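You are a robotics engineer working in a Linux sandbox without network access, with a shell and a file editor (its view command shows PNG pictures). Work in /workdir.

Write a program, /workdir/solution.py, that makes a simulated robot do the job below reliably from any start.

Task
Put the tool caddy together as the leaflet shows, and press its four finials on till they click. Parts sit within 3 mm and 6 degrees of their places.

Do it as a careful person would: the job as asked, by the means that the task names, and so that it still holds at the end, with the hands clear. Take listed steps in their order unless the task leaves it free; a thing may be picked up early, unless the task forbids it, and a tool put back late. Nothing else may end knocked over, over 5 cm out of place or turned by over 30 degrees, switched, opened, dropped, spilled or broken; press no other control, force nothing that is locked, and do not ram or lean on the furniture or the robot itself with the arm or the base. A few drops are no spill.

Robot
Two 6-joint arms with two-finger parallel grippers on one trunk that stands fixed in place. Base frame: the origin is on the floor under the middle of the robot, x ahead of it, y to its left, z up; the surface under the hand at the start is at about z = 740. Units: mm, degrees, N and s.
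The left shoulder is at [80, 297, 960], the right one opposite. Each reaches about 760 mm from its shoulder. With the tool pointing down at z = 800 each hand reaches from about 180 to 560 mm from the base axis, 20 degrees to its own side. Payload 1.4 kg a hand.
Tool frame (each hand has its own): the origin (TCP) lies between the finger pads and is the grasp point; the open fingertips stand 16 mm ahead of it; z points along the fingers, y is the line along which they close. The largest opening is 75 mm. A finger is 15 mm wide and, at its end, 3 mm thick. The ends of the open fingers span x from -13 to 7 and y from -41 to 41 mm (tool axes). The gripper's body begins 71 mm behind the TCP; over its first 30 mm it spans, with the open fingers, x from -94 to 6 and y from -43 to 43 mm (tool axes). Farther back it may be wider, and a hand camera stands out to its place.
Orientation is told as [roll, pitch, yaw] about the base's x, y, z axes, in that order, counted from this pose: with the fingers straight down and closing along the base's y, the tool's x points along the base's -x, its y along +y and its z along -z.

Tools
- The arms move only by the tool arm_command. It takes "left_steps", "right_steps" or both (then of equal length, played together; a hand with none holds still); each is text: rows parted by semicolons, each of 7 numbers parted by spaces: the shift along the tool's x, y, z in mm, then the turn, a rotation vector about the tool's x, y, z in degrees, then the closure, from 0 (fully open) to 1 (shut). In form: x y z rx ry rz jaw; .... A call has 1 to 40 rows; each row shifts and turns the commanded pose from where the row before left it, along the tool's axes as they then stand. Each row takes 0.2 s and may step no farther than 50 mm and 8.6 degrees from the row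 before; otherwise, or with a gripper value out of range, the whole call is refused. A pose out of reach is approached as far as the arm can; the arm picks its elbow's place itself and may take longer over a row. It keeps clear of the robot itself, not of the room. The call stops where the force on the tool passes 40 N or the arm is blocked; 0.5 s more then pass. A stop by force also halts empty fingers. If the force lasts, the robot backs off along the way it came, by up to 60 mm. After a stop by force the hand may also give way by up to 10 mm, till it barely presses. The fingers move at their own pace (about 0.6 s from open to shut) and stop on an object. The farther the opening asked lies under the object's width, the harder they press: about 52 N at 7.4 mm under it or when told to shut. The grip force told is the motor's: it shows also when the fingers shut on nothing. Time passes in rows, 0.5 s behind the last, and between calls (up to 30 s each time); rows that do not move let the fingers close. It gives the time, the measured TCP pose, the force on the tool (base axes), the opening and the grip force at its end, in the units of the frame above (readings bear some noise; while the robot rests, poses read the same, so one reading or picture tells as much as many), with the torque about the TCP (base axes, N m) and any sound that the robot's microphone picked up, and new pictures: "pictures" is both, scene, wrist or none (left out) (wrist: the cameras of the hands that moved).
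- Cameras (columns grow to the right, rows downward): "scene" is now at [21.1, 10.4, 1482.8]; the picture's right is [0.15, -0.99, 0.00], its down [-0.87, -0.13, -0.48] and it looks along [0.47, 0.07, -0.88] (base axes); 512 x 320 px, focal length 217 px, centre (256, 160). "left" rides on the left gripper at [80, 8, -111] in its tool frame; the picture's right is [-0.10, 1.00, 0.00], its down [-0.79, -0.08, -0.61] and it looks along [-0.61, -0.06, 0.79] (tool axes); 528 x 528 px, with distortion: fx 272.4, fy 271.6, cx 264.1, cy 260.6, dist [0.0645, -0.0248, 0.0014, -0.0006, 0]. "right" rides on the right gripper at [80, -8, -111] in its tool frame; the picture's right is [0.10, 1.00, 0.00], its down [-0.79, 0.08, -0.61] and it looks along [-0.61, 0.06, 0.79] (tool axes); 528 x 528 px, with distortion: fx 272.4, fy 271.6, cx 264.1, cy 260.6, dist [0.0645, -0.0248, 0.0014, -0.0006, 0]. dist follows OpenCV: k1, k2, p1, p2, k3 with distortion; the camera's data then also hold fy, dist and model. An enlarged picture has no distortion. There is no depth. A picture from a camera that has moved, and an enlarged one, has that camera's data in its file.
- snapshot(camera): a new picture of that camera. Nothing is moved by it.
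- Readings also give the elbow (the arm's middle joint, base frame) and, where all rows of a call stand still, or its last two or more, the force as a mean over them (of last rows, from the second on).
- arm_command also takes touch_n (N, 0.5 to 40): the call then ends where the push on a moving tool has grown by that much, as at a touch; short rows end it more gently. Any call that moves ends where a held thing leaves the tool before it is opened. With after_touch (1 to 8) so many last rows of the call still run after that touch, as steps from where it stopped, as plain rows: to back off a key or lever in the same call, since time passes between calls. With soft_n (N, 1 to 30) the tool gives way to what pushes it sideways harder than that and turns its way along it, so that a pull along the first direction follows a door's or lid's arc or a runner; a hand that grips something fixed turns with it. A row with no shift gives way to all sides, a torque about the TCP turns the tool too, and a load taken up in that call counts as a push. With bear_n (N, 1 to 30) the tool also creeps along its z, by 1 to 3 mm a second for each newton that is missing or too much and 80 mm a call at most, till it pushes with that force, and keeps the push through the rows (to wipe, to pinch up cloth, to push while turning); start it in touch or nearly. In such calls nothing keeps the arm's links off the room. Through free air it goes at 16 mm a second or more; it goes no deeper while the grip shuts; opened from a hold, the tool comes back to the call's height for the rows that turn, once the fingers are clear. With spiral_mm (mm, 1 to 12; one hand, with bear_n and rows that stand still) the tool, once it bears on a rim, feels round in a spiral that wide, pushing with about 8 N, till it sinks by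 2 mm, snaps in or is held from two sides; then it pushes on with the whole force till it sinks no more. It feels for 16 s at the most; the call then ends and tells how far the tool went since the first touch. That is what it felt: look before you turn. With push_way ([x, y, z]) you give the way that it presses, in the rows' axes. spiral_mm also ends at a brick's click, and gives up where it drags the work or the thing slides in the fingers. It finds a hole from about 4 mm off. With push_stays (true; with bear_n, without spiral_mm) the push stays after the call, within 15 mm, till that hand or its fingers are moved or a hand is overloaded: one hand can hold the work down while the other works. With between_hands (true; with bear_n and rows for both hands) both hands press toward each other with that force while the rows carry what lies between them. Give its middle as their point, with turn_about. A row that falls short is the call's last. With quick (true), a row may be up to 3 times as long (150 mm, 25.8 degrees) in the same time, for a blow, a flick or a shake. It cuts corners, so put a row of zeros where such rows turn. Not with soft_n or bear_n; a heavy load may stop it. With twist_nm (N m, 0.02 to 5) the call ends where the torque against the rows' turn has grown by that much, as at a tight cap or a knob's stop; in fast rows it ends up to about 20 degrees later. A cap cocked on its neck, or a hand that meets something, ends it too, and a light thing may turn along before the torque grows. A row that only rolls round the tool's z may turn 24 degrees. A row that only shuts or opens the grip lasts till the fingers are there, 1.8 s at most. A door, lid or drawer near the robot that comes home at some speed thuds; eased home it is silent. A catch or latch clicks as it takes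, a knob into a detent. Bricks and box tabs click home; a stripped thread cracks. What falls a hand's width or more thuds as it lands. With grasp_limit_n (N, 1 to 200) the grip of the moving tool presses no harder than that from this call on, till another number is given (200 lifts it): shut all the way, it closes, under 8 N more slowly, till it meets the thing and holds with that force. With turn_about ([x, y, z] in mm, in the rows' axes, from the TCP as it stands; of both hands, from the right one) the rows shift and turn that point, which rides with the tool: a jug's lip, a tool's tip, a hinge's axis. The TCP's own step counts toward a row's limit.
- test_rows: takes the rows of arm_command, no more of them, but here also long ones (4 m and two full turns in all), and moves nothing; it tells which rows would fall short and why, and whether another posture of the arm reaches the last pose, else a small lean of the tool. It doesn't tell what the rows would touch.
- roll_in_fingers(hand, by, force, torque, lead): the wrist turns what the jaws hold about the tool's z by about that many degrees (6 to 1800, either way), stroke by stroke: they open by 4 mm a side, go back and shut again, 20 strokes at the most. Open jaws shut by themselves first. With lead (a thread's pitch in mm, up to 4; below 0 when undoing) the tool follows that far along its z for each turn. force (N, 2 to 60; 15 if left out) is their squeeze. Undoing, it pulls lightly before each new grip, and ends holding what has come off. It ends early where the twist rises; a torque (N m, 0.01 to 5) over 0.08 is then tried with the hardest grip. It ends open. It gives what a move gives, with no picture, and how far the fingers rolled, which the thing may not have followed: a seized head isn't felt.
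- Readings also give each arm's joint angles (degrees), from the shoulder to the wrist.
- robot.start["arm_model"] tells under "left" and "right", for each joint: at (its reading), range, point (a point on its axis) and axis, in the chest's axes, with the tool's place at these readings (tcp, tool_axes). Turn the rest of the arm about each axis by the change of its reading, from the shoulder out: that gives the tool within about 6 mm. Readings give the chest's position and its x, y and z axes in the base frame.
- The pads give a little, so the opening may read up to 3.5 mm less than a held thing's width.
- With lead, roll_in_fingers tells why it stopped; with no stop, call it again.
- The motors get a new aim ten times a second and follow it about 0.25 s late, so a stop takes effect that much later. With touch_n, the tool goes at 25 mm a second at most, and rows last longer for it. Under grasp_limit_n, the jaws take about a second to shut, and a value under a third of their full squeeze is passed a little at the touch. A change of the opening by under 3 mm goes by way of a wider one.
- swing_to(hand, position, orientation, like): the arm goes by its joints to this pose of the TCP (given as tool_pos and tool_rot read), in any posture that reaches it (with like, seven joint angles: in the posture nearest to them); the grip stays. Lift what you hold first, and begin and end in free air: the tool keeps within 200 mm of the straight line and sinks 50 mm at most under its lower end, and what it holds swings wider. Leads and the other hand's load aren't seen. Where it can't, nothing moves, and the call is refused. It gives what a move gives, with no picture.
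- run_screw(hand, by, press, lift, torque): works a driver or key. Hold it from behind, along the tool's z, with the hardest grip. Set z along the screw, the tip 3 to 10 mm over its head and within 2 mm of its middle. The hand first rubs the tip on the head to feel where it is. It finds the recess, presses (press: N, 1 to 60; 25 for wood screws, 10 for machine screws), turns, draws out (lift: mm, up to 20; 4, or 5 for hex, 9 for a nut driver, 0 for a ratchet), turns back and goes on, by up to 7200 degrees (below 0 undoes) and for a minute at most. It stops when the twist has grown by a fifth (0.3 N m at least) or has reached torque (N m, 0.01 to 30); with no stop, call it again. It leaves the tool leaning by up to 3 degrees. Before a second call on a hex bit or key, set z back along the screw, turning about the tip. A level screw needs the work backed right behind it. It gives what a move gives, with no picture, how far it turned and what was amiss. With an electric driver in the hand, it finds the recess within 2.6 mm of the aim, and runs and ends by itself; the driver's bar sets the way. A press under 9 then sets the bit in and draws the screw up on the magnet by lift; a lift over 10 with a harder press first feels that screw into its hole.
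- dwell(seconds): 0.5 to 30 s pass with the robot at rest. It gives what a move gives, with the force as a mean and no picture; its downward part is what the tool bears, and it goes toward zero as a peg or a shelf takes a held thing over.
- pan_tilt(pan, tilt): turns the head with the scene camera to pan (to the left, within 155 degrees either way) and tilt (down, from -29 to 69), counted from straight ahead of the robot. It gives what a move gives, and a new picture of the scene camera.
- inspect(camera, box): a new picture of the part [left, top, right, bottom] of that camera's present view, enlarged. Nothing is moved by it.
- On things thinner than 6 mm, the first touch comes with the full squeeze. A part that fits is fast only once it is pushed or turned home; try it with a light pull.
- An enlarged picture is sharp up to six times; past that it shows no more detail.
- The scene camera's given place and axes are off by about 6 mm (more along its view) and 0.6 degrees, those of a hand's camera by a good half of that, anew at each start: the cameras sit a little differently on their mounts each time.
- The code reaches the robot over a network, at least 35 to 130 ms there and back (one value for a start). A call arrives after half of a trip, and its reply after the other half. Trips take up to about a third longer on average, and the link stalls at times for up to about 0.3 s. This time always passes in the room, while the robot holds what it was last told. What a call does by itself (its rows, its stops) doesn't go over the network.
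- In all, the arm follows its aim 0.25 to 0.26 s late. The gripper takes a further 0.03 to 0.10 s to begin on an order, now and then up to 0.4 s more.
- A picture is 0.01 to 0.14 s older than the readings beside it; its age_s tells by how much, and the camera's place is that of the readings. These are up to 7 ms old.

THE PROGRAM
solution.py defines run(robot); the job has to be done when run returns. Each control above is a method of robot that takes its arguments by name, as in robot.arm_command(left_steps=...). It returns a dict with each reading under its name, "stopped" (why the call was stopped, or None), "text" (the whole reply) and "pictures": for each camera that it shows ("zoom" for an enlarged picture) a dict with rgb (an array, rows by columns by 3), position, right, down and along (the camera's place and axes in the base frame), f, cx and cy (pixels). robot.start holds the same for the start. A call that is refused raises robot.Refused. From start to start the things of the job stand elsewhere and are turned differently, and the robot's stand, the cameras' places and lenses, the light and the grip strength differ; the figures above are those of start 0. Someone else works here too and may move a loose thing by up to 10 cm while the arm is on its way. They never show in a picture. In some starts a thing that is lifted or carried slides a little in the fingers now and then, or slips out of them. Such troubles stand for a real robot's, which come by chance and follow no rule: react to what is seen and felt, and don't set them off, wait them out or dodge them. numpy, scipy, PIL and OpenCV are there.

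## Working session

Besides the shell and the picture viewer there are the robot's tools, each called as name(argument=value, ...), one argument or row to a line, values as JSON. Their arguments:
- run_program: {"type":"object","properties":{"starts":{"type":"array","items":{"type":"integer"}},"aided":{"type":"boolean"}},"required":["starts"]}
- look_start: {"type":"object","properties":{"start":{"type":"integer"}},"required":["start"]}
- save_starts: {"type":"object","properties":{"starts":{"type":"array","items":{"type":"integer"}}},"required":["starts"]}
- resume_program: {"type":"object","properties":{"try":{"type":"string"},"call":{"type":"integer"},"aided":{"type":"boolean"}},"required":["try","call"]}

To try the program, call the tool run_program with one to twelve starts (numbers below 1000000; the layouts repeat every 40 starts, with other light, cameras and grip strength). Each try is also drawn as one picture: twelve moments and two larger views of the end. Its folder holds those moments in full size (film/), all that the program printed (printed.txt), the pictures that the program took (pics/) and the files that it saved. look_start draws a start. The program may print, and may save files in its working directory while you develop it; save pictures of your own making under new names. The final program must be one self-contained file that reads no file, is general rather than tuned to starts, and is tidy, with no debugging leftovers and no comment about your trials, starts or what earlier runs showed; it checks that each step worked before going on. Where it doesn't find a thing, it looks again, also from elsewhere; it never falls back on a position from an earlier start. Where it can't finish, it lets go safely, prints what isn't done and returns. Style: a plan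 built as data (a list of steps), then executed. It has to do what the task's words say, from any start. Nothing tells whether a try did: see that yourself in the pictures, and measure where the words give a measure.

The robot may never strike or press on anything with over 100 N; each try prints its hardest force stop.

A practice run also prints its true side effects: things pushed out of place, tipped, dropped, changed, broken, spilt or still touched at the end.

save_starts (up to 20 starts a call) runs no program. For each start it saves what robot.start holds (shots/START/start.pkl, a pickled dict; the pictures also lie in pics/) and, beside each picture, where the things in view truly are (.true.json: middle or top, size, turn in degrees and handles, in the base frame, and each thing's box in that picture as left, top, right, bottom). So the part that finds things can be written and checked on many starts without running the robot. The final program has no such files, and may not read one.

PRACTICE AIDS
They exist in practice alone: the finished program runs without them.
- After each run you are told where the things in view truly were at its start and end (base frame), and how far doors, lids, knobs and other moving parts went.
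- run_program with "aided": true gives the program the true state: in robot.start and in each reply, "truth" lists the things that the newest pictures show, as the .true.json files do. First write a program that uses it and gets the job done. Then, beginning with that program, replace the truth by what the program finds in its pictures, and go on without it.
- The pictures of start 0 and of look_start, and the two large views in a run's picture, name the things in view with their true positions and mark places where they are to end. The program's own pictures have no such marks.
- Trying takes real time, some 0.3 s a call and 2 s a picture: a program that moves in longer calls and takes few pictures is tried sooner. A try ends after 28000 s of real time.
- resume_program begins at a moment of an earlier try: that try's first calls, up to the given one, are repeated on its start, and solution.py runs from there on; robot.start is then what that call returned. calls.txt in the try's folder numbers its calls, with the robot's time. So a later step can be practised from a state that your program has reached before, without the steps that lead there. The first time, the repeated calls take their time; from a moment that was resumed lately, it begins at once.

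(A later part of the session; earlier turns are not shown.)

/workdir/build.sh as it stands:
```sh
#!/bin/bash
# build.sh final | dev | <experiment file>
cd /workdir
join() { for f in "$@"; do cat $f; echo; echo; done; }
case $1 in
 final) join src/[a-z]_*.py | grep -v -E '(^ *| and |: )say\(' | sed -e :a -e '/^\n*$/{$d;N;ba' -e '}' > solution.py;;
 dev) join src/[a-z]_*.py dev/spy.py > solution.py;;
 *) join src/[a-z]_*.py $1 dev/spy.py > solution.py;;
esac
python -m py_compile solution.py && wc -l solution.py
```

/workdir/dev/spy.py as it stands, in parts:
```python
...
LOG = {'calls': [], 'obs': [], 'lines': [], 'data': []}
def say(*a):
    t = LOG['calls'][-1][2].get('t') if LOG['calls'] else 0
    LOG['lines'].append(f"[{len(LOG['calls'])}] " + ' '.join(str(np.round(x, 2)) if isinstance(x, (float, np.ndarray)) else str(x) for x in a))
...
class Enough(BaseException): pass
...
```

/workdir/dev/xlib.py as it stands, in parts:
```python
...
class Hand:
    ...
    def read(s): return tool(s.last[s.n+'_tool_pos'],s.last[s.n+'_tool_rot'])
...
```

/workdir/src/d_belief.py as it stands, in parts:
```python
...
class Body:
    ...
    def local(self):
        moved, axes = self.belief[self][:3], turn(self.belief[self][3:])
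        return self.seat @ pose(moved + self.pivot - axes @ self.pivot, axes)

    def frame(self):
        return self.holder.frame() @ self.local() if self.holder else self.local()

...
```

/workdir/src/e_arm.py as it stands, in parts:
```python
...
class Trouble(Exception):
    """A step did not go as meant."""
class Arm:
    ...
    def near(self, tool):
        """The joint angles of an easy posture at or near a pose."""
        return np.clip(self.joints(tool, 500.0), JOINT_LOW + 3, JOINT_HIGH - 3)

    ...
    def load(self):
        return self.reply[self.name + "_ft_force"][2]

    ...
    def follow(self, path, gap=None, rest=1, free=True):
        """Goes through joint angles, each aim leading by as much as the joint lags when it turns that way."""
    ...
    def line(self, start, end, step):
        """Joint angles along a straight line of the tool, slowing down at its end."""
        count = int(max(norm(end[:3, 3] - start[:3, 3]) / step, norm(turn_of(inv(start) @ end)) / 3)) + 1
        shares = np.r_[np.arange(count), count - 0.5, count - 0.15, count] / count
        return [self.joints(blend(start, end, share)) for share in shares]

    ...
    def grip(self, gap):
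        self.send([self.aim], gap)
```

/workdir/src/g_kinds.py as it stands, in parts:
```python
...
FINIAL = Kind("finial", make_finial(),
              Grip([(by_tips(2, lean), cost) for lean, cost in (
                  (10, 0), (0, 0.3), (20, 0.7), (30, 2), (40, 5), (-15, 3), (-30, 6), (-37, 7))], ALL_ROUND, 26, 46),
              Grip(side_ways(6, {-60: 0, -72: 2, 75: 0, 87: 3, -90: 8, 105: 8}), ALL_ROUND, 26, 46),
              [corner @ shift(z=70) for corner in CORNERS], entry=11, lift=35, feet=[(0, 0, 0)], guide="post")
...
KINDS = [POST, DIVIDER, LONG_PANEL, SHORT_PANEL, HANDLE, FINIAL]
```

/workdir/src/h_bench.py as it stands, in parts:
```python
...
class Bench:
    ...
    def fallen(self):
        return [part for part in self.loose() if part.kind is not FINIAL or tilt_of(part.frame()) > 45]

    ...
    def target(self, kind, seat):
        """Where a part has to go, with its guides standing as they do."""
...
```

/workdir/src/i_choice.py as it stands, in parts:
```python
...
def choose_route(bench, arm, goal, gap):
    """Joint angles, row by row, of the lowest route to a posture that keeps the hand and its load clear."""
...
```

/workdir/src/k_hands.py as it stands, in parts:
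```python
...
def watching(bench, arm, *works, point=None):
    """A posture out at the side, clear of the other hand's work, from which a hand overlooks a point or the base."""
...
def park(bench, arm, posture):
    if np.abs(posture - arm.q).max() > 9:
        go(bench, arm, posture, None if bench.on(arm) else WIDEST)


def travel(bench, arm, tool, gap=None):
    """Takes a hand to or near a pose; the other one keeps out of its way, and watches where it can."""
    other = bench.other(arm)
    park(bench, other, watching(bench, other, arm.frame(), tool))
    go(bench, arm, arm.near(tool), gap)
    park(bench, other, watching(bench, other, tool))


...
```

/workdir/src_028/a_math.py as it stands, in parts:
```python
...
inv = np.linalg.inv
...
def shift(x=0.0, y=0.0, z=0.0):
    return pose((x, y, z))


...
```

```bash
cd /workdir/dev; timeout 550 python pl.py 0/d1 11/d1 9/d2 12/l1 14/l2 14/s1 11/l1 13/l1 9/l1 17/h1
```

```text
0/d1 [418.21  33.58 769.48] [ 0.3  -0.88  0.36] low 14.304570981254756 base [405.54  77.67]
  job -20.7
  way made None 0s
  hold -0.2 left False 12 [449.35  49.53 782.54] [ 0.14 -0.33 -0.93] clear -3.0 0s
  over 27.7 2 [ 422.18 -129.51  930.08] [ 0.98 -0.17 -0.  ] [ 58.28  42.3  114.68 -63.51 136.7   56.3 ] taker [ 0.03  0.19 -0.98] [  8.15  18.67 100.6   55.6   78.41 103.16] 1s
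  then job 11.1 right [-28.   0.  -7.]
11/d1 [320.22  98.36 786.19] [0.   0.01 1.  ] low 15.131536103853364 base [339.38 103.5 ]
  job 12.2
  hold 12.2 left True 0 [330.34  88.75 799.33] [ 0.15 -0.15 -0.98] clear 21.0 0s
  then job 12.1 left [28.  0. -7.]
9/d2 [324.06  28.57 786.31] [0. 0. 1.] low 15.223983451707 base [360.84  34.24]
  job 7.4
  hold 7.4 left True 0 [328.39  15.3  799.46] [ 0.06 -0.2  -0.98] clear 7.3 0s
  then job 12.1 left [-28.   0.  -7.]
11/l1 [390.11  78.98 763.29] [-0.88 -0.48  0.01] low 19.918487479561122 base [338.3  103.35]
  job -50.0
  way made None 0s
  hold 7.5 left False 29 [417.67  29.22 777.35] [ 0.12 -0.23 -0.97] clear 10.7 0s
  over 28.7 0 [478.96 -48.17 874.79] [ 0.55 -0.76 -0.33] [ 28.47  43.85 109.68 -37.01  68.39  76.34] taker [ 0.08  0.39 -0.92] [21.58 33.17 84.54 49.81 70.17  7.16] 1s
  then job 12.0 right [  0. -53.   0.]
12/l1 [ 409.97 -180.31  742.17] [-0.01 -1.    0.  ] low -0.9449033221408172 base [378.86 -24.32]
  job -50.0
  way made None 0s
  hold 9.2 right False 12 [ 444.99 -180.69  755.13] [-0. -0. -1.] clear 17.1 0s
  over 28.3 8 [295.   147.78 914.45] [ 0.    0.94 -0.34] [ 56.53  23.92 132.16 -42.86  58.43 -98.78] taker [ 0.21 -0.33 -0.92] [ 14.37   0.81 118.09  43.78  72.51  21.39] 1s
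  then job 8.3 left [  0. -53.   0.]
13/l1 [394.5   16.37 812.34] [ 0.9  -0.43  0.  ] low 67.44423961485347 base [383.11  26.03]
  job -50.0
  way made None 0s
  hold 7.5 left False 24 [420.65  70.68 823.97] [-0.01 -0.02 -1.  ] clear 8.4 0s
  over 26.4 4 [382.2  -48.   914.45] [ 0.32 -0.88 -0.34] [ 44.41  18.64 141.33 -49.57  65.56 -98.76] taker [ 0.08  0.39 -0.92] [ 27.76   9.97 105.06  49.76  71.51  10.74] 1s
  then job 10.5 right [ 0. 53.  0.]
14/l2 [385.28  41.23 812.56] [-0.25 -0.97  0.01] low 67.98126713072088 base [379.9  38.6]
  job -42.0
  way made None 0s
  hold 7.3 left False 21 [324.01  57.33 825.43] [ 0.27 -0.07 -0.96] clear 9.4 0s
  over 27.8 2 [240.12  50.65 954.79] [-0.39 -0.86 -0.33] [ 24.04  12.93 121.19  42.76  17.53  -2.09] taker [-0.11  0.5  -0.86] [ 50.54  -0.32 109.27  46.51  65.69 -88.48] 1s
  then job 9.1 right [  0. -53.   0.]
9/l1 [409.5  -86.93 753.77] [-0.04 -0.92  0.39] low -2.621601720046556 base [360.69  33.82]
  job -50.0
  way made ('base', array([ 0., 60.])) 1s
  hold 9.0 left False 4 [374.78 -80.25 765.77] [-0.02 -0.39 -0.92] clear 12.3 1s
  over 0.1 13 [ 351.29 -136.55  874.45] [-0.32 -0.88 -0.34] [38.61 52.85 82.15  4.16 27.07 44.06] taker [ 0.12  0.32 -0.94] [ 10.95  19.72 103.31  50.1   74.12  30.78] 2s
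  then job -21.9 right [ 0. 53.  0.]
14/s1 [356.24  49.1  812.07] [ 0.25  0.97 -0.01] low 67.87724952706606 base [379.83  38.67]
  job -42.8
  way made None 0s
  hold 9.4 left False 8 [323.11  57.85 824.35] [ 0.02 -0.01 -1.  ] clear 9.6 0s
  over 0.2 11 [ 422.75 -126.28  961.63] [ 0.98 -0.17 -0.  ] [  67.72   48.57   99.98  -60.5   146.94 -104.96] taker [ 0.09  0.52 -0.85] [  1.53  11.69 103.04  54.37  58.64 104.27] 1s
  then job -19.8 right [83.  0.  0.]
17/h1 [306.76 120.68 827.75] [-0.52  0.86 -0.  ] low 84.66308252807073 base [335.64  69.28]
  job -42.4
  way made None 0s
  hold 9.3 left False 0 [299.37 177.52 840.74] [ 0. -0. -1.] clear 25.2 0s
  over 21.6 6 [410.35 -93.26 963.78] [ 0.32 -0.88 -0.34] [ 44.4   18.95 124.53 -30.21  64.69 -98.17] taker [ 0.28  0.43 -0.86] [21.04 21.12 86.79 46.74 72.42  7.98] 2s
  then job 9.0 right [0. 0. 0.]
```

```bash
cd /workdir; grep -H -E "STOPPED" runs/0[12]*/log.txt | grep -v -i force | cut -c1-200 | head -20; python - <<'EOF'
import pickle,glob
for f in sorted(glob.glob('/workdir/runs/0[12]*/log.txt')):
    t=open(f).read()
    if 'left the' in t or 'leaves' in t or 'slipped' in t:
        try: L=pickle.load(open(f[:-3]+'pkl','rb'))
        except Exception as e: print(f,e); continue
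        C=L['calls']
        for k,(n,a,r) in enumerate(C):
            if r.get('stopped') and 'force' not in r['stopped']:
                print(f,k+1,r['stopped'][:60],[(C[j][0][:4],C[j][2].get('t'),C[j][2].get('left_opening'),C[j][2].get('right_opening')) for j in range(max(k-2,0),min(k+2,len(C)))])
EOF
```

```text
runs/018_start0/log.txt:[134] STOPPED stopped in row 6 (right hand): the arm was blocked; the commanded pose is now the measured one
runs/020_start2/log.txt:[91] STOPPED stopped in row 28 (right hand): the arm was blocked (hand on something outside); the commanded pose is now the measured one
runs/020_start2/log.txt:[101] STOPPED stopped in row 22 (right hand): the arm was blocked (forearm on something outside); the commanded pose is now the measured one
runs/020_start2/log.txt:[110] STOPPED stopped in row 20 (right hand): the arm was blocked (forearm on something outside); the commanded pose is now the measured one
runs/020_start2/log.txt:[119] STOPPED stopped in row 21 (right hand): the arm was blocked (forearm on something outside); the commanded pose is now the measured one
runs/020_start3/log.txt:[759] STOPPED stopped in row 6 (left hand): the arm was blocked; the commanded pose is now the measured one
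runs/020_start3/log.txt:[780] STOPPED stopped in row 6 (left hand): the arm was blocked; the commanded pose is now the measured one
runs/020_start3/log.txt:[799] STOPPED stopped in row 6 (left hand): the arm was blocked; the commanded pose is now the measured one
runs/020_start3/log.txt:[812] STOPPED stopped in row 6 (left hand): the arm was blocked; the commanded pose is now the measured one
runs/020_start3/log.txt:[825] STOPPED stopped in row 6 (left hand): the arm was blocked; the commanded pose is now the measured one
runs/024_start47/log.txt:[737] STOPPED stopped in row 1 (right hand): the arm was blocked; the commanded pose is now the measured one
runs/024_start48/log.txt:[801] STOPPED stopped in row 3 (right hand): the arm was blocked; the commanded pose is now the measured one
runs/024_start51/log.txt:[552] STOPPED stopped in row 6 (right hand): the arm was blocked; the commanded pose is now the measured one
runs/025_start55/log.txt:[619] STOPPED stopped in row 6 (right hand): the arm was blocked; the commanded pose is now the measured one
runs/025_start88/log.txt:[220] STOPPED stopped in row 28 (left hand): the held thing left the tool; the commanded pose is now the measured one
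runs/028_start218/log.txt:[25] STOPPED stopped in row 14 (right hand): the held thing left the tool; the commanded pose is now the measured one
runs/029_start16/log.txt:[265] STOPPED stopped in row 1 (left hand): the held thing left the tool; the commanded pose is now the measured one
/workdir/runs/025_start88/log.txt 220 stopped in row 28 (left hand): the held thing left the tool; [('arm_', 444.9, 5.2, 75.2), ('arm_', 446.7, 5.2, 75.2), ('arm_', 453.9, 0.0, 75.2), ('arm_', 455.1, 0.0, 75.2)]
/workdir/runs/028_start218/log.txt 25 stopped in row 14 (right hand): the held thing left the tool [('arm_', 55.5, 74.8, 24.2), ('arm_', 57.1, 74.8, 24.2), ('arm_', 63.7, 74.8, 0.0), ('arm_', 64.9, 74.8, 0.0)]
/workdir/runs/029_start16/log.txt 265 stopped in row 1 (left hand): the held thing left the tool;  [('arm_', 530.6, 4.9, 74.9), ('arm_', 536.6, 0.0, 74.9), ('arm_', 537.4, 0.0, 74.9), ('arm_', 538.6, 0.0, 74.9)]
```

```bash
cd /workdir; cat > /tmp/x4.py <<'EOF'
import pickle, os
MOST_STOCKS, MOST_CALLS = 8, 900
# per start: parts (kind letter, ordinal of the carry) to let fall; r = at the rack, m = midway
SCRIPTS = globals().get('SCRIPTS') or {240: 'p1 p3r p5m d1', 241: 'p2m d1r d3m l1', 242: 'p4 d2 l1m', 244: 'd1m l1 l3r', 245: 'd2m l1 s1', 246: 'l1 l3 s2',
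           249: 'l2 s1 h1', 250: 's1r s3m h1', 252: 'h1m f1', 253: 'h1r f2m', 254: 'f1 f3r', 257: 'f1r f3'}
STATE = dict(counts={}, script=[], rs=np.random.default_rng(1), goal=None)
def dump(bench, tag):
    class P(pickle.Pickler):
        def persistent_id(self, o):
            if isinstance(o, Spy): return 'robot'
            if isinstance(o, Kind): return 'kind:' + o.name
            if isinstance(o, Grip):
                for k in KINDS:
                    if o is k.grip: return 'grip:' + k.name
                    if o is k.makeshift: return 'makeshift:' + k.name
            if isinstance(o, type) and globals().get(o.__name__) is o and o.__name__ != 'Rotation': return 'class:' + o.__name__
    for arm in bench.arms: arm.reply = {k: v for k, v in arm.reply.items() if k != 'pictures'}
    P(open(tag + '.pkl', 'wb')).dump(bench)
_insert = insert
def insert(bench, arm, part, seat):
    key = part.name[0]
    STATE['counts'][key] = STATE['counts'].get(key, 0) + 1
    tag = key + str(STATE['counts'][key])
    hit = [t for t in STATE['script'] if t.rstrip('rm') == tag]
    if hit:
        tag, rs = hit[0], STATE['rs']
        goal = shift(*rs.normal(size=2) * 12, 12) @ bench.target(part.kind, seat) @ shift(z=part.kind.entry + 45) @ inv(part.local())
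        if tag[-1] == 'r':
            goal = shift(*rs.normal(size=2) * 14, 15) @ arm.frame()
        elif tag[-1] == 'm':
            other = bench.other(arm)
            park(bench, other, watching(bench, other, arm.frame(), goal))
            route = choose_route(bench, arm, arm.near(goal), 0)
            k = int(len(route) * rs.uniform(0.45, 0.7))
            arm.follow(route[:k]); goal = arm.frame(route[k])
        else:
            travel(bench, arm, shift(*rs.normal(size=2) * 6, 4) @ goal)
        with contextlib.suppress(Trouble):
            arm.follow(arm.line(arm.frame(), goal, 6), gap=min(part.kind.grip.width + 14, 75), free=False)
        with contextlib.suppress(Trouble):
            arm.grip(0)
        say('DROP', tag, part.frame()[:3, 3], arm.opening)
        print('DROP', tag, len(LOG['calls']))
        STATE['script'].remove(tag)
        dump(bench, tag)
        if not STATE['script']: STATE['goal'] = sum(p.fitted for p in bench.parts) + 1
        raise Trouble('dropped on purpose')
    _insert(bench, arm, part, seat)
_fit_one = fit_one
def fit_one(bench, kind):
    _fit_one(bench, kind)
    if STATE['goal'] and sum(p.fitted for p in bench.parts) >= STATE['goal'] and not bench.fallen():
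        print('ALL RECOVERED')
        if kind is not FINIAL: raise Enough()
        STATE['goal'] = None
_run0 = run
def run(robot):
    s = int(os.getcwd().split('start')[-1])
    STATE['script'], STATE['rs'] = SCRIPTS.get(s, '').split(), np.random.default_rng(s)
    _run0(robot)
EOF
./build.sh /tmp/x4.py
```

```text
2385 solution.py
```

run_program(
  starts=[240,241,242,244,245,246,249,250,252,253,254,257],
  aided=true,
)

```text
start 240: the program ran to its end; ended at 1150 s after 461 calls; force stops 0; side effects: none; picture: runs/031_start240/film.png
truly, at the start (base frame, mm): caddy base middle [406.0, 79.0, 748.0], turned -66.0 degrees; grooved post middle [449.0, -109.0, 793.0], turned -102.0 degrees; grooved post middle [437.0, -165.0, 793.0], turned 168.0 degrees; grooved post middle [412.0, -279.0, 793.0], turned -102.0 degrees; cross divider middle [285.0, 377.0, 777.0], turned -101.0 degrees; short panel middle [367.0, 361.0, 781.0], turned -101.0 degrees; long panel middle [450.0, 346.0, 781.0], turned -101.0 degrees; cross divider middle [326.0, 369.0, 777.0], turned -101.0 degrees; short panel middle [409.0, 354.0, 781.0], turned -101.0 degrees; long panel middle [491.0, 338.0, 781.0], turned -101.0 degrees; handle board middle [533.0, 331.0, 807.0], turned -101.0 degrees; turned finial middle [561.0, 34.0, 753.0], turned -20.0 degrees; turned finial middle [245.0, 214.0, 753.0], turned -156.0 degrees; turned finial middle [251.0, -160.0, 753.0], turned 30.0 degrees; turned finial middle [249.0, -79.0, 753.0], turned -6.0 degrees; panel rack middle [409.0, 354.0, 750.0], turned -101.0 degrees
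truly, at the end (base frame, mm): caddy base middle [361.0, 57.0, 748.0], turned -64.0 degrees; grooved post middle [445.0, 5.0, 789.0], turned 116.0 degrees; grooved post middle [349.0, -41.0, 789.0], turned 26.0 degrees; grooved post middle [278.0, 109.0, 789.0], turned -65.0 degrees; grooved post middle [373.0, 154.0, 789.0], turned -154.0 degrees; cross divider middle [349.0, 82.0, 780.0], turned -155.0 degrees; short panel middle [367.0, 362.0, 781.0], turned -101.0 degrees; long panel middle [450.0, 346.0, 781.0], turned -101.0 degrees; cross divider middle [325.0, 369.0, 777.0], turned -101.0 degrees; short panel middle [408.0, 354.0, 781.0], turned -101.0 degrees; long panel middle [491.0, 338.0, 781.0], turned -101.0 degrees; handle board middle [532.0, 331.0, 807.0], turned -101.0 degrees; turned finial middle [333.0, -128.0, 753.0], turned -67.0 degrees; turned finial middle [245.0, 214.0, 753.0], turned -156.0 degrees; turned finial middle [251.0, -160.0, 753.0], turned 30.0 degrees; turned finial middle [249.0, -79.0, 753.0], turned -6.0 degrees
DROP p1 24
Trouble in the step 'stand the four posts in the base': dropped on purpose.
Trouble in the step 'stand the four posts in the base': the base is not where it was.
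DROP p3r 196
Trouble in the step 'stand the four posts in the base': dropped on purpose.
DROP p5m 278
Trouble in the step 'stand the four posts in the base': dropped on purpose.
DROP d1 402
Trouble in the step 'set the two dividers into their slots': dropped on purpose.
ALL RECOVERED
ENOUGH
real 3591 s, calls 461

start 241: the program ran to its end; ended at 1742 s after 609 calls; force stops 0; side effects: none; picture: runs/031_start241/film.png
truly, at the start (base frame, mm): caddy base middle [424.0, 135.0, 748.0], turned 151.0 degrees; grooved post middle [487.0, -73.0, 793.0], turned -84.0 degrees; grooved post middle [494.0, -131.0, 793.0], turned -174.0 degrees; grooved post middle [500.0, -188.0, 793.0], turned 6.0 degrees; grooved post middle [506.0, -246.0, 793.0], turned -84.0 degrees; cross divider middle [361.0, 388.0, 777.0], turned -95.0 degrees; short panel middle [445.0, 380.0, 781.0], turned -95.0 degrees; long panel middle [528.0, 372.0, 781.0], turned -95.0 degrees; cross divider middle [403.0, 384.0, 777.0], turned -95.0 degrees; short panel middle [486.0, 376.0, 781.0], turned -95.0 degrees; long panel middle [570.0, 368.0, 781.0], turned -95.0 degrees; handle board middle [612.0, 365.0, 807.0], turned -95.0 degrees; turned finial middle [422.0, -11.0, 753.0], turned -106.0 degrees; turned finial middle [576.0, -121.0, 753.0], turned 26.0 degrees; turned finial middle [357.0, -78.0, 753.0], turned -110.0 degrees; turned finial middle [622.0, -287.0, 753.0], turned -58.0 degrees
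truly, at the end (base frame, mm): caddy base middle [339.0, 80.0, 748.0], turned 152.0 degrees; grooved post middle [241.0, 73.0, 789.0], turned -28.0 degrees; grooved post middle [437.0, 88.0, 789.0], turned 152.0 degrees; grooved post middle [387.0, -5.0, 789.0], turned 62.0 degrees; grooved post middle [291.0, 166.0, 789.0], turned -118.0 degrees; cross divider middle [321.0, 89.0, 780.0], turned 62.0 degrees; short panel middle [444.0, 380.0, 781.0], turned -95.0 degrees; long panel middle [207.0, 213.0, 749.0], turned -60.0 degrees; cross divider middle [370.0, 64.0, 779.0], turned 62.0 degrees; short panel middle [485.0, 376.0, 781.0], turned -95.0 degrees; long panel middle [569.0, 369.0, 781.0], turned -95.0 degrees; handle board middle [611.0, 365.0, 807.0], turned -95.0 degrees; turned finial middle [284.0, -36.0, 753.0], turned -93.0 degrees; turned finial middle [576.0, -121.0, 753.0], turned 26.0 degrees; turned finial middle [357.0, -78.0, 753.0], turned -110.0 degrees; turned finial middle [622.0, -287.0, 753.0], turned -58.0 degrees
DROP p2m 137
Trouble in the step 'stand the four posts in the base': dropped on purpose.
DROP d1r 277
Trouble in the step 'set the two dividers into their slots': dropped on purpose.
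DROP d3m 342
Trouble in the step 'set the two dividers into their slots': dropped on purpose.
DROP l1 441
Trouble in the step 'slide the two long panels between the posts': dropped on purpose.
Trouble in the step 'slide the two long panels between the posts': a fallen long panel is not to be seen.
Trouble in the step 'slide the two long panels between the posts': a fallen long panel is not to be seen.
Trouble in the step 'slide the two long panels between the posts': a fallen long panel is not to be seen.
Trouble in the step 'slide the two long panels between the posts': a fallen long panel is not to be seen.
Not done: slide the two long panels between the posts; slide the two short panels between the posts; set the handle board into the dividers; press the four finials on; put the racks back; take the hands away
real 4364 s, calls 609

start 242: the program ran to its end; ended at 640 s after 283 calls; force stops 0; side effects: none; picture: runs/031_start242/film.png
truly, at the start (base frame, mm): caddy base middle [432.0, 107.0, 748.0], turned 14.0 degrees; grooved post middle [580.0, -40.0, 793.0], turned -107.0 degrees; grooved post middle [563.0, -96.0, 793.0], turned 163.0 degrees; grooved post middle [547.0, -151.0, 793.0], turned -17.0 degrees; cross divider middle [343.0, 411.0, 777.0], turned -104.0 degrees; short panel middle [425.0, 391.0, 781.0], turned -104.0 degrees; long panel middle [506.0, 371.0, 781.0], turned -104.0 degrees; cross divider middle [384.0, 401.0, 777.0], turned -104.0 degrees; short panel middle [465.0, 381.0, 781.0], turned -104.0 degrees; long panel middle [547.0, 361.0, 781.0], turned -104.0 degrees; handle board middle [588.0, 351.0, 807.0], turned -104.0 degrees; turned finial middle [403.0, -122.0, 753.0], turned -119.0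 degrees; turned finial middle [663.0, -145.0, 753.0], turned -147.0 degrees; turned finial middle [537.0, -322.0, 753.0], turned -159.0 degrees; turned finial middle [687.0, -234.0, 753.0], turned -156.0 degrees; panel rack middle [465.0, 381.0, 750.0], turned -104.0 degrees
truly, at the end (base frame, mm): caddy base middle [432.0, 107.0, 748.0], turned 14.0 degrees; grooved post middle [499.0, 179.0, 789.0], turned -166.0 degrees; grooved post middle [405.0, -52.0, 787.0], turned 120.0 degrees; grooved post middle [364.0, 36.0, 789.0], turned 14.0 degrees; grooved post middle [338.0, 139.0, 789.0], turned -76.0 degrees; cross divider middle [343.0, 411.0, 777.0], turned -104.0 degrees; short panel middle [425.0, 391.0, 781.0], turned -104.0 degrees; long panel middle [506.0, 371.0, 781.0], turned -104.0 degrees; cross divider middle [384.0, 401.0, 777.0], turned -104.0 degrees; short panel middle [465.0, 381.0, 781.0], turned -104.0 degrees; long panel middle [547.0, 361.0, 781.0], turned -104.0 degrees; handle board middle [588.0, 351.0, 807.0], turned -104.0 degrees; turned finial middle [403.0, -122.0, 753.0], turned -119.0 degrees; turned finial middle [663.0, -145.0, 753.0], turned -147.0 degrees; turned finial middle [537.0, -322.0, 753.0], turned -159.0 degrees; turned finial middle [687.0, -234.0, 753.0], turned -156.0 degrees
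DROP p4 171
Trouble in the step 'stand the four posts in the base': dropped on purpose.
Trouble in the step 'stand the four posts in the base': a post or its seat is out of reach.
Trouble in the step 'stand the four posts in the base': a post or its seat is out of reach.
Trouble in the step 'stand the four posts in the base': a post or its seat is out of reach.
Trouble in the step 'stand the four posts in the base': a post or its seat is out of reach.
Not done: stand the four posts in the base; set the two dividers into their slots; slide the two long panels between the posts; slide the two short panels between the posts; set the handle board into the dividers; press the four finials on; put the racks back; take the hands away
real 1818 s, calls 283

start 244: the program ran to its end; ended at 768 s after 378 calls; force stops 2, the hardest at 40 N; side effects: none; picture: runs/031_start244/film.png
truly, at the start (base frame, mm): caddy base middle [517.0, 3.0, 748.0], turned 16.0 degrees; grooved post middle [412.0, -160.0, 793.0], turned -73.0 degrees; grooved post middle [429.0, -216.0, 793.0], turned -163.0 degrees; grooved post middle [445.0, -272.0, 793.0], turned 17.0 degrees; grooved post middle [462.0, -327.0, 793.0], turned -73.0 degrees; cross divider middle [352.0, 294.0, 777.0], turned -84.0 degrees; short panel middle [435.0, 302.0, 781.0], turned -84.0 degrees; long panel middle [519.0, 311.0, 781.0], turned -84.0 degrees; cross divider middle [394.0, 298.0, 777.0], turned -84.0 degrees; short panel middle [477.0, 307.0, 781.0], turned -84.0 degrees; long panel middle [561.0, 315.0, 781.0], turned -84.0 degrees; handle board middle [603.0, 320.0, 807.0], turned -84.0 degrees; turned finial middle [549.0, -312.0, 753.0], turned -59.0 degrees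; turned finial middle [275.0, -453.0, 753.0], turned 126.0 degrees; turned finial middle [324.0, -334.0, 753.0], turned -68.0 degrees; turned finial middle [298.0, -63.0, 753.0], turned -46.0 degrees
truly, at the end (base frame, mm): caddy base middle [400.0, 12.0, 748.0], turned 17.0 degrees; grooved post middle [305.0, 39.0, 789.0], turned -74.0 degrees; grooved post middle [464.0, 87.0, 789.0], turned -163.0 degrees; grooved post middle [495.0, -15.0, 789.0], turned 107.0 degrees; grooved post middle [336.0, -63.0, 789.0], turned 17.0 degrees; cross divider middle [321.0, 210.0, 753.0], turned -77.0 degrees; short panel middle [435.0, 302.0, 781.0], turned -84.0 degrees; long panel middle [519.0, 311.0, 781.0], turned -84.0 degrees; cross divider middle [394.0, 298.0, 777.0], turned -84.0 degrees; short panel middle [477.0, 307.0, 781.0], turned -84.0 degrees; long panel middle [561.0, 315.0, 781.0], turned -84.0 degrees; handle board middle [603.0, 320.0, 807.0], turned -84.0 degrees; turned finial middle [549.0, -312.0, 753.0], turned -59.0 degrees; turned finial middle [275.0, -453.0, 753.0], turned 126.0 degrees; turned finial middle [324.0, -334.0, 753.0], turned -68.0 degrees; turned finial middle [301.0, 124.0, 753.0], turned -47.0 degrees
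DROP d1m 212
Trouble in the step 'set the two dividers into their slots': dropped on purpose.
Trouble in the step 'set the two dividers into their slots': the left arm was stopped (stopped in row 7 (left hand): the force on the tool passed its limit at 40 N (the readings are from after the stop); the commanded pose is now the measured one).
Trouble in the step 'set the two dividers into their slots': the fingers did not get round the divider.
Trouble in the step 'set the two dividers into their slots': the left arm was stopped (stopped in row 7 (left hand): the force on the tool passed its limit at 40 N (the readings are from after the stop); the commanded pose is now the measured one).
Trouble in the step 'set the two dividers into their slots': the fingers did not get round the divider.
Not done: set the two dividers into their slots; slide the two long panels between the posts; slide the two short panels between the posts; set the handle board into the dividers; press the four finials on; put the racks back; take the hands away
real 1625 s, calls 378

start 245: the program ran to its end; ended at 1618 s after 565 calls; force stops 0; side effects: none; picture: runs/031_start245/film.png
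truly, at the start (base frame, mm): caddy base middle [331.0, 149.0, 748.0], turned -173.0 degrees; grooved post middle [378.0, -87.0, 793.0], turned -77.0 degrees; grooved post middle [391.0, -143.0, 793.0], turned -167.0 degrees; grooved post middle [404.0, -200.0, 793.0], turned 13.0 degrees; grooved post middle [417.0, -256.0, 793.0], turned -77.0 degrees; cross divider middle [274.0, 423.0, 777.0], turned -96.0 degrees; short panel middle [357.0, 414.0, 781.0], turned -96.0 degrees; long panel middle [440.0, 405.0, 781.0], turned -96.0 degrees; cross divider middle [315.0, 418.0, 777.0], turned -96.0 degrees; short panel middle [399.0, 409.0, 781.0], turned -96.0 degrees; long panel middle [482.0, 400.0, 781.0], turned -96.0 degrees; handle board middle [524.0, 395.0, 807.0], turned -96.0 degrees; turned finial middle [384.0, 23.0, 753.0], turned 40.0 degrees; turned finial middle [481.0, 27.0, 753.0], turned -132.0 degrees; turned finial middle [456.0, -319.0, 753.0], turned 180.0 degrees; turned finial middle [311.0, -7.0, 753.0], turned -134.0 degrees
truly, at the end (base frame, mm): caddy base middle [331.0, 149.0, 748.0], turned -173.0 degrees; grooved post middle [242.0, 193.0, 789.0], turned -83.0 degrees; grooved post middle [407.0, 213.0, 790.0], turned -173.0 degrees; grooved post middle [419.0, 104.0, 790.0], turned 97.0 degrees; grooved post middle [254.0, 86.0, 790.0], turned 7.0 degrees; cross divider middle [302.0, 146.0, 780.0], turned 96.0 degrees; short panel middle [357.0, 414.0, 781.0], turned -96.0 degrees; long panel middle [323.0, 203.0, 791.0], turned -173.0 degrees; cross divider middle [359.0, 153.0, 780.0], turned 96.0 degrees; short panel middle [413.0, 165.0, 841.0], turned 96.0 degrees; long panel middle [336.0, 95.0, 791.0], turned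 -174.0 degrees; handle board middle [524.0, 395.0, 807.0], turned -96.0 degrees; turned finial middle [384.0, 23.0, 753.0], turned 40.0 degrees; turned finial middle [481.0, 27.0, 753.0], turned -132.0 degrees; turned finial middle [456.0, -319.0, 753.0], turned 180.0 degrees; turned finial middle [311.0, -7.0, 753.0], turned -134.0 degrees
DROP d2m 191
Trouble in the step 'set the two dividers into their slots': dropped on purpose.
DROP l1 266
Trouble in the step 'slide the two long panels between the posts': dropped on purpose.
DROP s1 422
Trouble in the step 'slide the two short panels between the posts': dropped on purpose.
Trouble in the step 'slide the two short panels between the posts': a fallen short panel is not to be seen.
Trouble in the step 'slide the two short panels between the posts': a fallen short panel is not to be seen.
Trouble in the step 'slide the two short panels between the posts': a fallen short panel is not to be seen.
Trouble in the step 'slide the two short panels between the posts': a fallen short panel is not to be seen.
Not done: slide the two short panels between the posts; set the handle board into the dividers; press the four finials on; put the racks back; take the hands away
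real 4203 s, calls 565

start 246: the program ran to its end; ended at 1968 s after 746 calls; force stops 0; side effects: none; picture: runs/031_start246/film.png
truly, at the start (base frame, mm): caddy base middle [459.0, 190.0, 748.0], turned -172.0 degrees; grooved post middle [536.0, -88.0, 793.0], turned -115.0 degrees; grooved post middle [511.0, -141.0, 793.0], turned 155.0 degrees; grooved post middle [462.0, -246.0, 793.0], turned -115.0 degrees; cross divider middle [252.0, 369.0, 777.0], turned -81.0 degrees; short panel middle [335.0, 382.0, 781.0], turned -81.0 degrees; long panel middle [418.0, 396.0, 781.0], turned -81.0 degrees; cross divider middle [293.0, 376.0, 777.0], turned -81.0 degrees; short panel middle [376.0, 389.0, 781.0], turned -81.0 degrees; long panel middle [459.0, 403.0, 781.0], turned -81.0 degrees; handle board middle [501.0, 410.0, 807.0], turned -81.0 degrees; turned finial middle [333.0, -171.0, 753.0], turned -38.0 degrees; turned finial middle [509.0, -9.0, 753.0], turned 58.0 degrees; turned finial middle [231.0, 200.0, 753.0], turned 169.0 degrees; turned finial middle [376.0, -250.0, 753.0], turned -98.0 degrees; panel rack middle [376.0, 389.0, 750.0], turned -81.0 degrees
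truly, at the end (base frame, mm): caddy base middle [341.0, 9.0, 748.0], turned 159.0 degrees; grooved post middle [283.0, 90.0, 790.0], turned -111.0 degrees; grooved post middle [439.0, 31.0, 790.0], turned 159.0 degrees; grooved post middle [399.0, -72.0, 790.0], turned 69.0 degrees; grooved post middle [244.0, -11.0, 790.0], turned -21.0 degrees; cross divider middle [367.0, -1.0, 780.0], turned -111.0 degrees; short panel middle [409.0, -23.0, 839.0], turned 66.0 degrees; long panel middle [322.0, -42.0, 791.0], turned 158.0 degrees; cross divider middle [315.0, 19.0, 780.0], turned 69.0 degrees; short panel middle [264.0, 40.0, 791.0], turned 69.0 degrees; long panel middle [361.0, 61.0, 791.0], turned -21.0 degrees; handle board middle [501.0, 410.0, 807.0], turned -81.0 degrees; turned finial middle [333.0, -171.0, 753.0], turned -38.0 degrees; turned finial middle [509.0, -9.0, 753.0], turned 58.0 degrees; turned finial middle [231.0, 200.0, 753.0], turned 169.0 degrees; turned finial middle [376.0, -250.0, 753.0], turned -98.0 degrees
DROP l1 246
Trouble in the step 'slide the two long panels between the posts': dropped on purpose.
DROP l3 376
Trouble in the step 'slide the two long panels between the posts': dropped on purpose.
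DROP s2 603
Trouble in the step 'slide the two short panels between the posts': dropped on purpose.
Trouble in the step 'slide the two short panels between the posts': a fallen short panel is not to be seen.
Trouble in the step 'slide the two short panels between the posts': a fallen short panel is not to be seen.
Trouble in the step 'slide the two short panels between the posts': a fallen short panel is not to be seen.
Trouble in the step 'slide the two short panels between the posts': a fallen short panel is not to be seen.
Not done: slide the two short panels between the posts; set the handle board into the dividers; press the four finials on; put the racks back; take the hands away
real 4576 s, calls 746

start 249: the program ran to its end; ended at 1491 s after 559 calls; force stops 0; side effects: none; picture: runs/031_start249/film.png
truly, at the start (base frame, mm): caddy base middle [390.0, 60.0, 748.0], turned 17.0 degrees; grooved post middle [420.0, -133.0, 793.0], turned -101.0 degrees; grooved post middle [410.0, -190.0, 793.0], turned 169.0 degrees; grooved post middle [399.0, -247.0, 793.0], turned -11.0 degrees; grooved post middle [388.0, -304.0, 793.0], turned -101.0 degrees; cross divider middle [340.0, 307.0, 777.0], turned -89.0 degrees; short panel middle [424.0, 308.0, 781.0], turned -89.0 degrees; long panel middle [508.0, 309.0, 781.0], turned -89.0 degrees; cross divider middle [382.0, 308.0, 777.0], turned -89.0 degrees; short panel middle [466.0, 309.0, 781.0], turned -89.0 degrees; long panel middle [550.0, 310.0, 781.0], turned -89.0 degrees; handle board middle [592.0, 310.0, 807.0], turned -89.0 degrees; turned finial middle [444.0, 197.0, 753.0], turned 114.0 degrees; turned finial middle [231.0, 177.0, 753.0], turned -155.0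 degrees; turned finial middle [542.0, 8.0, 753.0], turned -94.0 degrees; turned finial middle [285.0, -211.0, 753.0], turned -135.0 degrees
truly, at the end (base frame, mm): caddy base middle [363.0, 34.0, 748.0], turned 17.0 degrees; grooved post middle [427.0, 109.0, 789.0], turned -162.0 degrees; grooved post middle [458.0, 8.0, 789.0], turned 107.0 degrees; grooved post middle [299.0, -41.0, 789.0], turned 17.0 degrees; grooved post middle [268.0, 61.0, 789.0], turned -73.0 degrees; cross divider middle [397.0, 44.0, 779.0], turned 107.0 degrees; short panel middle [422.0, 309.0, 781.0], turned -89.0 degrees; long panel middle [347.0, 85.0, 791.0], turned -164.0 degrees; cross divider middle [329.0, 23.0, 779.0], turned 107.0 degrees; short panel middle [464.0, 309.0, 781.0], turned -89.0 degrees; long panel middle [344.0, -4.0, 842.0], turned -163.0 degrees; handle board middle [590.0, 310.0, 807.0], turned -90.0 degrees; turned finial middle [444.0, 197.0, 753.0], turned 114.0 degrees; turned finial middle [231.0, 177.0, 753.0], turned -155.0 degrees; turned finial middle [542.0, 8.0, 753.0], turned -94.0 degrees; turned finial middle [285.0, -211.0, 753.0], turned -135.0 degrees
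DROP l2 391
Trouble in the step 'slide the two long panels between the posts': dropped on purpose.
Trouble in the step 'slide the two long panels between the posts': a fallen long panel is not to be seen.
Trouble in the step 'slide the two long panels between the posts': a fallen long panel is not to be seen.
Trouble in the step 'slide the two long panels between the posts': a fallen long panel is not to be seen.
Trouble in the step 'slide the two long panels between the posts': a fallen long panel is not to be seen.
Not done: slide the two long panels between the posts; slide the two short panels between the posts; set the handle board into the dividers; press the four finials on; put the racks back; take the hands away
real 3987 s, calls 559

start 250: the program ran to its end; ended at 2078 s after 816 calls; force stops 0; side effects: none; picture: runs/031_start250/film.png
truly, at the start (base frame, mm): caddy base middle [486.0, 81.0, 748.0], turned 156.0 degrees; grooved post middle [491.0, -83.0, 793.0], turned -111.0 degrees; grooved post middle [470.0, -137.0, 793.0], turned 159.0 degrees; grooved post middle [449.0, -191.0, 793.0], turned -21.0 degrees; grooved post middle [428.0, -245.0, 793.0], turned -111.0 degrees; cross divider middle [253.0, 382.0, 777.0], turned -114.0 degrees; short panel middle [330.0, 349.0, 781.0], turned -114.0 degrees; long panel middle [407.0, 315.0, 781.0], turned -114.0 degrees; cross divider middle [292.0, 365.0, 777.0], turned -114.0 degrees; short panel middle [369.0, 332.0, 781.0], turned -114.0 degrees; long panel middle [446.0, 298.0, 781.0], turned -114.0 degrees; handle board middle [484.0, 281.0, 807.0], turned -114.0 degrees; turned finial middle [281.0, -284.0, 753.0], turned 64.0 degrees; turned finial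 middle [624.0, -125.0, 753.0], turned 55.0 degrees; turned finial middle [237.0, 30.0, 753.0], turned -13.0 degrees; turned finial middle [430.0, -431.0, 753.0], turned 60.0 degrees
truly, at the end (base frame, mm): caddy base middle [341.0, 50.0, 748.0], turned 155.0 degrees; grooved post middle [289.0, 134.0, 789.0], turned -115.0 degrees; grooved post middle [439.0, 63.0, 789.0], turned 155.0 degrees; grooved post middle [393.0, -34.0, 789.0], turned 65.0 degrees; grooved post middle [243.0, 37.0, 789.0], turned -25.0 degrees; cross divider middle [366.0, 37.0, 780.0], turned 65.0 degrees; short panel middle [266.0, 86.0, 791.0], turned 65.0 degrees; long panel middle [318.0, 2.0, 791.0], turned 155.0 degrees; cross divider middle [315.0, 62.0, 780.0], turned 65.0 degrees; short panel middle [416.0, 14.0, 791.0], turned 65.0 degrees; long panel middle [365.0, 98.0, 791.0], turned 155.0 degrees; handle board middle [340.0, 50.0, 817.0], turned 154.0 degrees; turned finial middle [281.0, -284.0, 753.0], turned 64.0 degrees; turned finial middle [624.0, -125.0, 753.0], turned 55.0 degrees; turned finial middle [257.0, -76.0, 753.0], turned -5.0 degrees; turned finial middle [430.0, -431.0, 753.0], turned 60.0 degrees
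DROP s1r 349
Trouble in the step 'slide the two short panels between the posts': dropped on purpose.
DROP s3m 433
Trouble in the step 'slide the two short panels between the posts': dropped on purpose.
DROP h1 599
Trouble in the step 'set the handle board into the dividers': dropped on purpose.
Trouble in the step 'set the handle board into the dividers': a fallen handle board is not to be seen.
Trouble in the step 'set the handle board into the dividers': a fallen handle board is not to be seen.
Trouble in the step 'set the handle board into the dividers': a fallen handle board is not to be seen.
ALL RECOVERED
ENOUGH
real 4977 s, calls 816

start 252: the program ran to its end; ended at 1251 s after 573 calls; force stops 0; side effects: none; picture: runs/031_start252/film.png
truly, at the start (base frame, mm): caddy base middle [468.0, -19.0, 748.0], turned 152.0 degrees; grooved post middle [559.0, -215.0, 793.0], turned -112.0 degrees; grooved post middle [538.0, -269.0, 793.0], turned 158.0 degrees; grooved post middle [517.0, -323.0, 793.0], turned -22.0 degrees; grooved post middle [495.0, -377.0, 793.0], turned -112.0 degrees; cross divider middle [260.0, 276.0, 777.0], turned -72.0 degrees; short panel middle [340.0, 302.0, 781.0], turned -72.0 degrees; long panel middle [420.0, 328.0, 781.0], turned -72.0 degrees; cross divider middle [300.0, 289.0, 777.0], turned -72.0 degrees; short panel middle [380.0, 315.0, 781.0], turned -72.0 degrees; long panel middle [460.0, 341.0, 781.0], turned -72.0 degrees; handle board middle [500.0, 354.0, 807.0], turned -72.0 degrees; turned finial middle [333.0, -257.0, 753.0], turned -159.0 degrees; turned finial middle [389.0, 130.0, 753.0], turned -165.0 degrees; turned finial middle [292.0, -411.0, 753.0], turned 77.0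 degrees; turned finial middle [397.0, -227.0, 753.0], turned 121.0 degrees
truly, at the end (base frame, mm): caddy base middle [379.0, -76.0, 748.0], turned -176.0 degrees; grooved post middle [299.0, -134.0, 789.0], turned 4.0 degrees; grooved post middle [458.0, -17.0, 789.0], turned -176.0 degrees; grooved post middle [465.0, -123.0, 789.0], turned 94.0 degrees; grooved post middle [293.0, -28.0, 789.0], turned -86.0 degrees; cross divider middle [407.0, -73.0, 780.0], turned -86.0 degrees; short panel middle [461.0, -69.0, 791.0], turned -86.0 degrees; long panel middle [382.0, -129.0, 791.0], turned 4.0 degrees; cross divider middle [352.0, -78.0, 780.0], turned -86.0 degrees; short panel middle [296.0, -82.0, 791.0], turned -87.0 degrees; long panel middle [376.0, -22.0, 791.0], turned 4.0 degrees; handle board middle [508.0, 124.0, 743.0], turned -45.0 degrees; turned finial middle [333.0, -257.0, 753.0], turned -159.0 degrees; turned finial middle [389.0, 166.0, 753.0], turned -153.0 degrees; turned finial middle [292.0, -411.0, 753.0], turned 77.0 degrees; turned finial middle [397.0, -227.0, 753.0], turned 121.0 degrees
DROP h1m 424
Trouble in the step 'set the handle board into the dividers': dropped on purpose.
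Trouble in the step 'set the handle board into the dividers': the handle board cannot be handed over.
Trouble in the step 'set the handle board into the dividers': the handle board cannot be handed over.
Trouble in the step 'set the handle board into the dividers': the handle board cannot be handed over.
Trouble in the step 'set the handle board into the dividers': the handle board cannot be handed over.
Not done: set the handle board into the dividers; press the four finials on; put the racks back; take the hands away
real 3157 s, calls 573

start 253: the program ran to its end; ended at 2173 s after 901 calls; force stops 0; side effects: none; picture: runs/031_start253/film.png
truly, at the start (base frame, mm): caddy base middle [479.0, 15.0, 748.0], turned -106.0 degrees; grooved post middle [508.0, -170.0, 793.0], turned -97.0 degrees; grooved post middle [501.0, -228.0, 793.0], turned 173.0 degrees; grooved post middle [494.0, -286.0, 793.0], turned -7.0 degrees; grooved post middle [486.0, -343.0, 793.0], turned -97.0 degrees; cross divider middle [325.0, 317.0, 777.0], turned -100.0 degrees; short panel middle [408.0, 303.0, 781.0], turned -100.0 degrees; long panel middle [491.0, 288.0, 781.0], turned -100.0 degrees; cross divider middle [367.0, 310.0, 777.0], turned -100.0 degrees; short panel middle [449.0, 295.0, 781.0], turned -100.0 degrees; long panel middle [532.0, 281.0, 781.0], turned -100.0 degrees; handle board middle [574.0, 274.0, 807.0], turned -100.0 degrees; turned finial middle [589.0, -308.0, 753.0], turned -151.0 degrees; turned finial middle [326.0, -36.0, 753.0], turned -85.0 degrees; turned finial middle [301.0, -270.0, 753.0], turned -103.0 degrees; turned finial middle [418.0, -203.0, 753.0], turned -161.0 degrees
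truly, at the end (base frame, mm): caddy base middle [387.0, 18.0, 748.0], turned -106.0 degrees; grooved post middle [359.0, 113.0, 789.0], turned -106.0 degrees; grooved post middle [460.0, 84.0, 789.0], turned 164.0 degrees; grooved post middle [415.0, -76.0, 789.0], turned 74.0 degrees; grooved post middle [313.0, -47.0, 789.0], turned -15.0 degrees; cross divider middle [378.0, -9.0, 780.0], turned 164.0 degrees; short panel middle [364.0, -61.0, 791.0], turned 164.0 degrees; long panel middle [438.0, 5.0, 791.0], turned 75.0 degrees; cross divider middle [394.0, 45.0, 780.0], turned 164.0 degrees; short panel middle [409.0, 99.0, 791.0], turned 164.0 degrees; long panel middle [336.0, 34.0, 791.0], turned 74.0 degrees; handle board middle [386.0, 19.0, 817.0], turned 74.0 degrees; turned finial middle [313.0, -47.0, 839.0], turned -37.0 degrees; turned finial middle [415.0, -76.0, 839.0], turned -149.0 degrees; turned finial middle [359.0, 113.0, 839.0], turned -147.0 degrees; panel rack middle [404.0, 302.0, 750.0], turned -100.0 degrees
Trouble in the step 'stand the four posts in the base': the finial is not where it was.
DROP h1r 533
Trouble in the step 'set the handle board into the dividers': dropped on purpose.
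DROP f2m 638
Trouble in the step 'press the four finials on': dropped on purpose.
ALL RECOVERED
Trouble in the step 'press the four finials on': a finial is not to be seen.
Trouble in the step 'press the four finials on': a finial is not to be seen.
ENOUGH
real 4268 s, calls 901

start 254: the program ran to its end; ended at 2134 s after 901 calls; force stops 0; side effects: none; picture: runs/031_start254/film.png
truly, at the start (base frame, mm): caddy base middle [459.0, 66.0, 748.0], turned 171.0 degrees; grooved post middle [498.0, -151.0, 793.0], turned -84.0 degrees; grooved post middle [504.0, -209.0, 793.0], turned -174.0 degrees; grooved post middle [510.0, -267.0, 793.0], turned 6.0 degrees; grooved post middle [515.0, -324.0, 793.0], turned -84.0 degrees; cross divider middle [412.0, 342.0, 777.0], turned -110.0 degrees; short panel middle [491.0, 313.0, 781.0], turned -110.0 degrees; long panel middle [570.0, 284.0, 781.0], turned -110.0 degrees; cross divider middle [452.0, 328.0, 777.0], turned -110.0 degrees; short panel middle [531.0, 299.0, 781.0], turned -110.0 degrees; long panel middle [609.0, 270.0, 781.0], turned -110.0 degrees; handle board middle [649.0, 255.0, 807.0], turned -110.0 degrees; turned finial middle [322.0, 190.0, 753.0], turned -150.0 degrees; turned finial middle [268.0, -371.0, 753.0], turned 9.0 degrees; turned finial middle [340.0, -272.0, 753.0], turned 125.0 degrees; turned finial middle [577.0, -157.0, 753.0], turned 69.0 degrees
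truly, at the end (base frame, mm): caddy base middle [369.0, 65.0, 748.0], turned 171.0 degrees; grooved post middle [295.0, 130.0, 789.0], turned -99.0 degrees; grooved post middle [459.0, 104.0, 789.0], turned 171.0 degrees; grooved post middle [442.0, -1.0, 789.0], turned 81.0 degrees; grooved post middle [278.0, 25.0, 789.0], turned -9.0 degrees; cross divider middle [395.0, 60.0, 780.0], turned 81.0 degrees; short panel middle [450.0, 52.0, 791.0], turned 81.0 degrees; long panel middle [359.0, 12.0, 791.0], turned 171.0 degrees; cross divider middle [340.0, 69.0, 780.0], turned 81.0 degrees; short panel middle [286.0, 78.0, 791.0], turned 81.0 degrees; long panel middle [376.0, 117.0, 791.0], turned 170.0 degrees; handle board middle [368.0, 64.0, 817.0], turned 171.0 degrees; turned finial middle [442.0, -1.0, 839.0], turned 29.0 degrees; turned finial middle [278.0, 25.0, 839.0], turned -155.0 degrees; turned finial middle [295.0, 130.0, 839.0], turned -177.0 degrees; panel rack middle [450.0, 327.0, 750.0], turned -110.0 degrees
DROP f1 540
Trouble in the step 'press the four finials on': dropped on purpose.
DROP f3r 640
Trouble in the step 'press the four finials on': dropped on purpose.
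ALL RECOVERED
Trouble in the step 'press the four finials on': a finial is not to be seen.
Trouble in the step 'press the four finials on': a finial is not to be seen.
ENOUGH
real 4198 s, calls 901

start 257: the program ran to its end; ended at 1724 s after 766 calls; force stops 0; side effects: none; picture: runs/031_start257/film.png
truly, at the start (base frame, mm): caddy base middle [269.0, 133.0, 748.0], turned 30.0 degrees; grooved post middle [412.0, -201.0, 793.0], turned -81.0 degrees; grooved post middle [421.0, -258.0, 793.0], turned -171.0 degrees; grooved post middle [429.0, -315.0, 793.0], turned 9.0 degrees; grooved post middle [438.0, -373.0, 793.0], turned -81.0 degrees; cross divider middle [282.0, 351.0, 777.0], turned -85.0 degrees; short panel middle [366.0, 359.0, 781.0], turned -85.0 degrees; long panel middle [449.0, 366.0, 781.0], turned -85.0 degrees; cross divider middle [324.0, 355.0, 777.0], turned -85.0 degrees; short panel middle [407.0, 362.0, 781.0], turned -85.0 degrees; long panel middle [491.0, 370.0, 781.0], turned -85.0 degrees; handle board middle [533.0, 373.0, 807.0], turned -85.0 degrees; turned finial middle [332.0, -65.0, 753.0], turned 43.0 degrees; turned finial middle [244.0, -150.0, 753.0], turned 12.0 degrees; turned finial middle [519.0, -122.0, 753.0], turned -114.0 degrees; turned finial middle [248.0, -264.0, 753.0], turned 53.0 degrees
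truly, at the end (base frame, mm): caddy base middle [322.0, 72.0, 748.0], turned 26.0 degrees; grooved post middle [224.0, 83.0, 789.0], turned -64.0 degrees; grooved post middle [372.0, 157.0, 789.0], turned -154.0 degrees; grooved post middle [420.0, 62.0, 789.0], turned 116.0 degrees; grooved post middle [271.0, -12.0, 789.0], turned 26.0 degrees; cross divider middle [295.0, 60.0, 780.0], turned 116.0 degrees; short panel middle [247.0, 35.0, 791.0], turned 116.0 degrees; long panel middle [297.0, 120.0, 791.0], turned -154.0 degrees; cross divider middle [346.0, 84.0, 780.0], turned 116.0 degrees; short panel middle [396.0, 109.0, 791.0], turned 117.0 degrees; long panel middle [345.0, 24.0, 791.0], turned -154.0 degrees; handle board middle [321.0, 72.0, 817.0], turned -154.0 degrees; turned finial middle [372.0, 157.0, 839.0], turned 141.0 degrees; turned finial middle [224.0, 83.0, 839.0], turned -53.0 degrees; turned finial middle [420.0, 62.0, 839.0], turned -42.0 degrees; turned finial middle [271.0, -12.0, 839.0], turned -114.0 degrees
Trouble in the step 'stand the four posts in the base': the base is not where it was.
DROP f1r 523
Trouble in the step 'press the four finials on': dropped on purpose.
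DROP f3 584
Trouble in the step 'press the four finials on': dropped on purpose.
ALL RECOVERED
Trouble in the step 'press the four finials on': the right arm fell short by 27 mm.
The caddy is put together.
real 3834 s, calls 766
```

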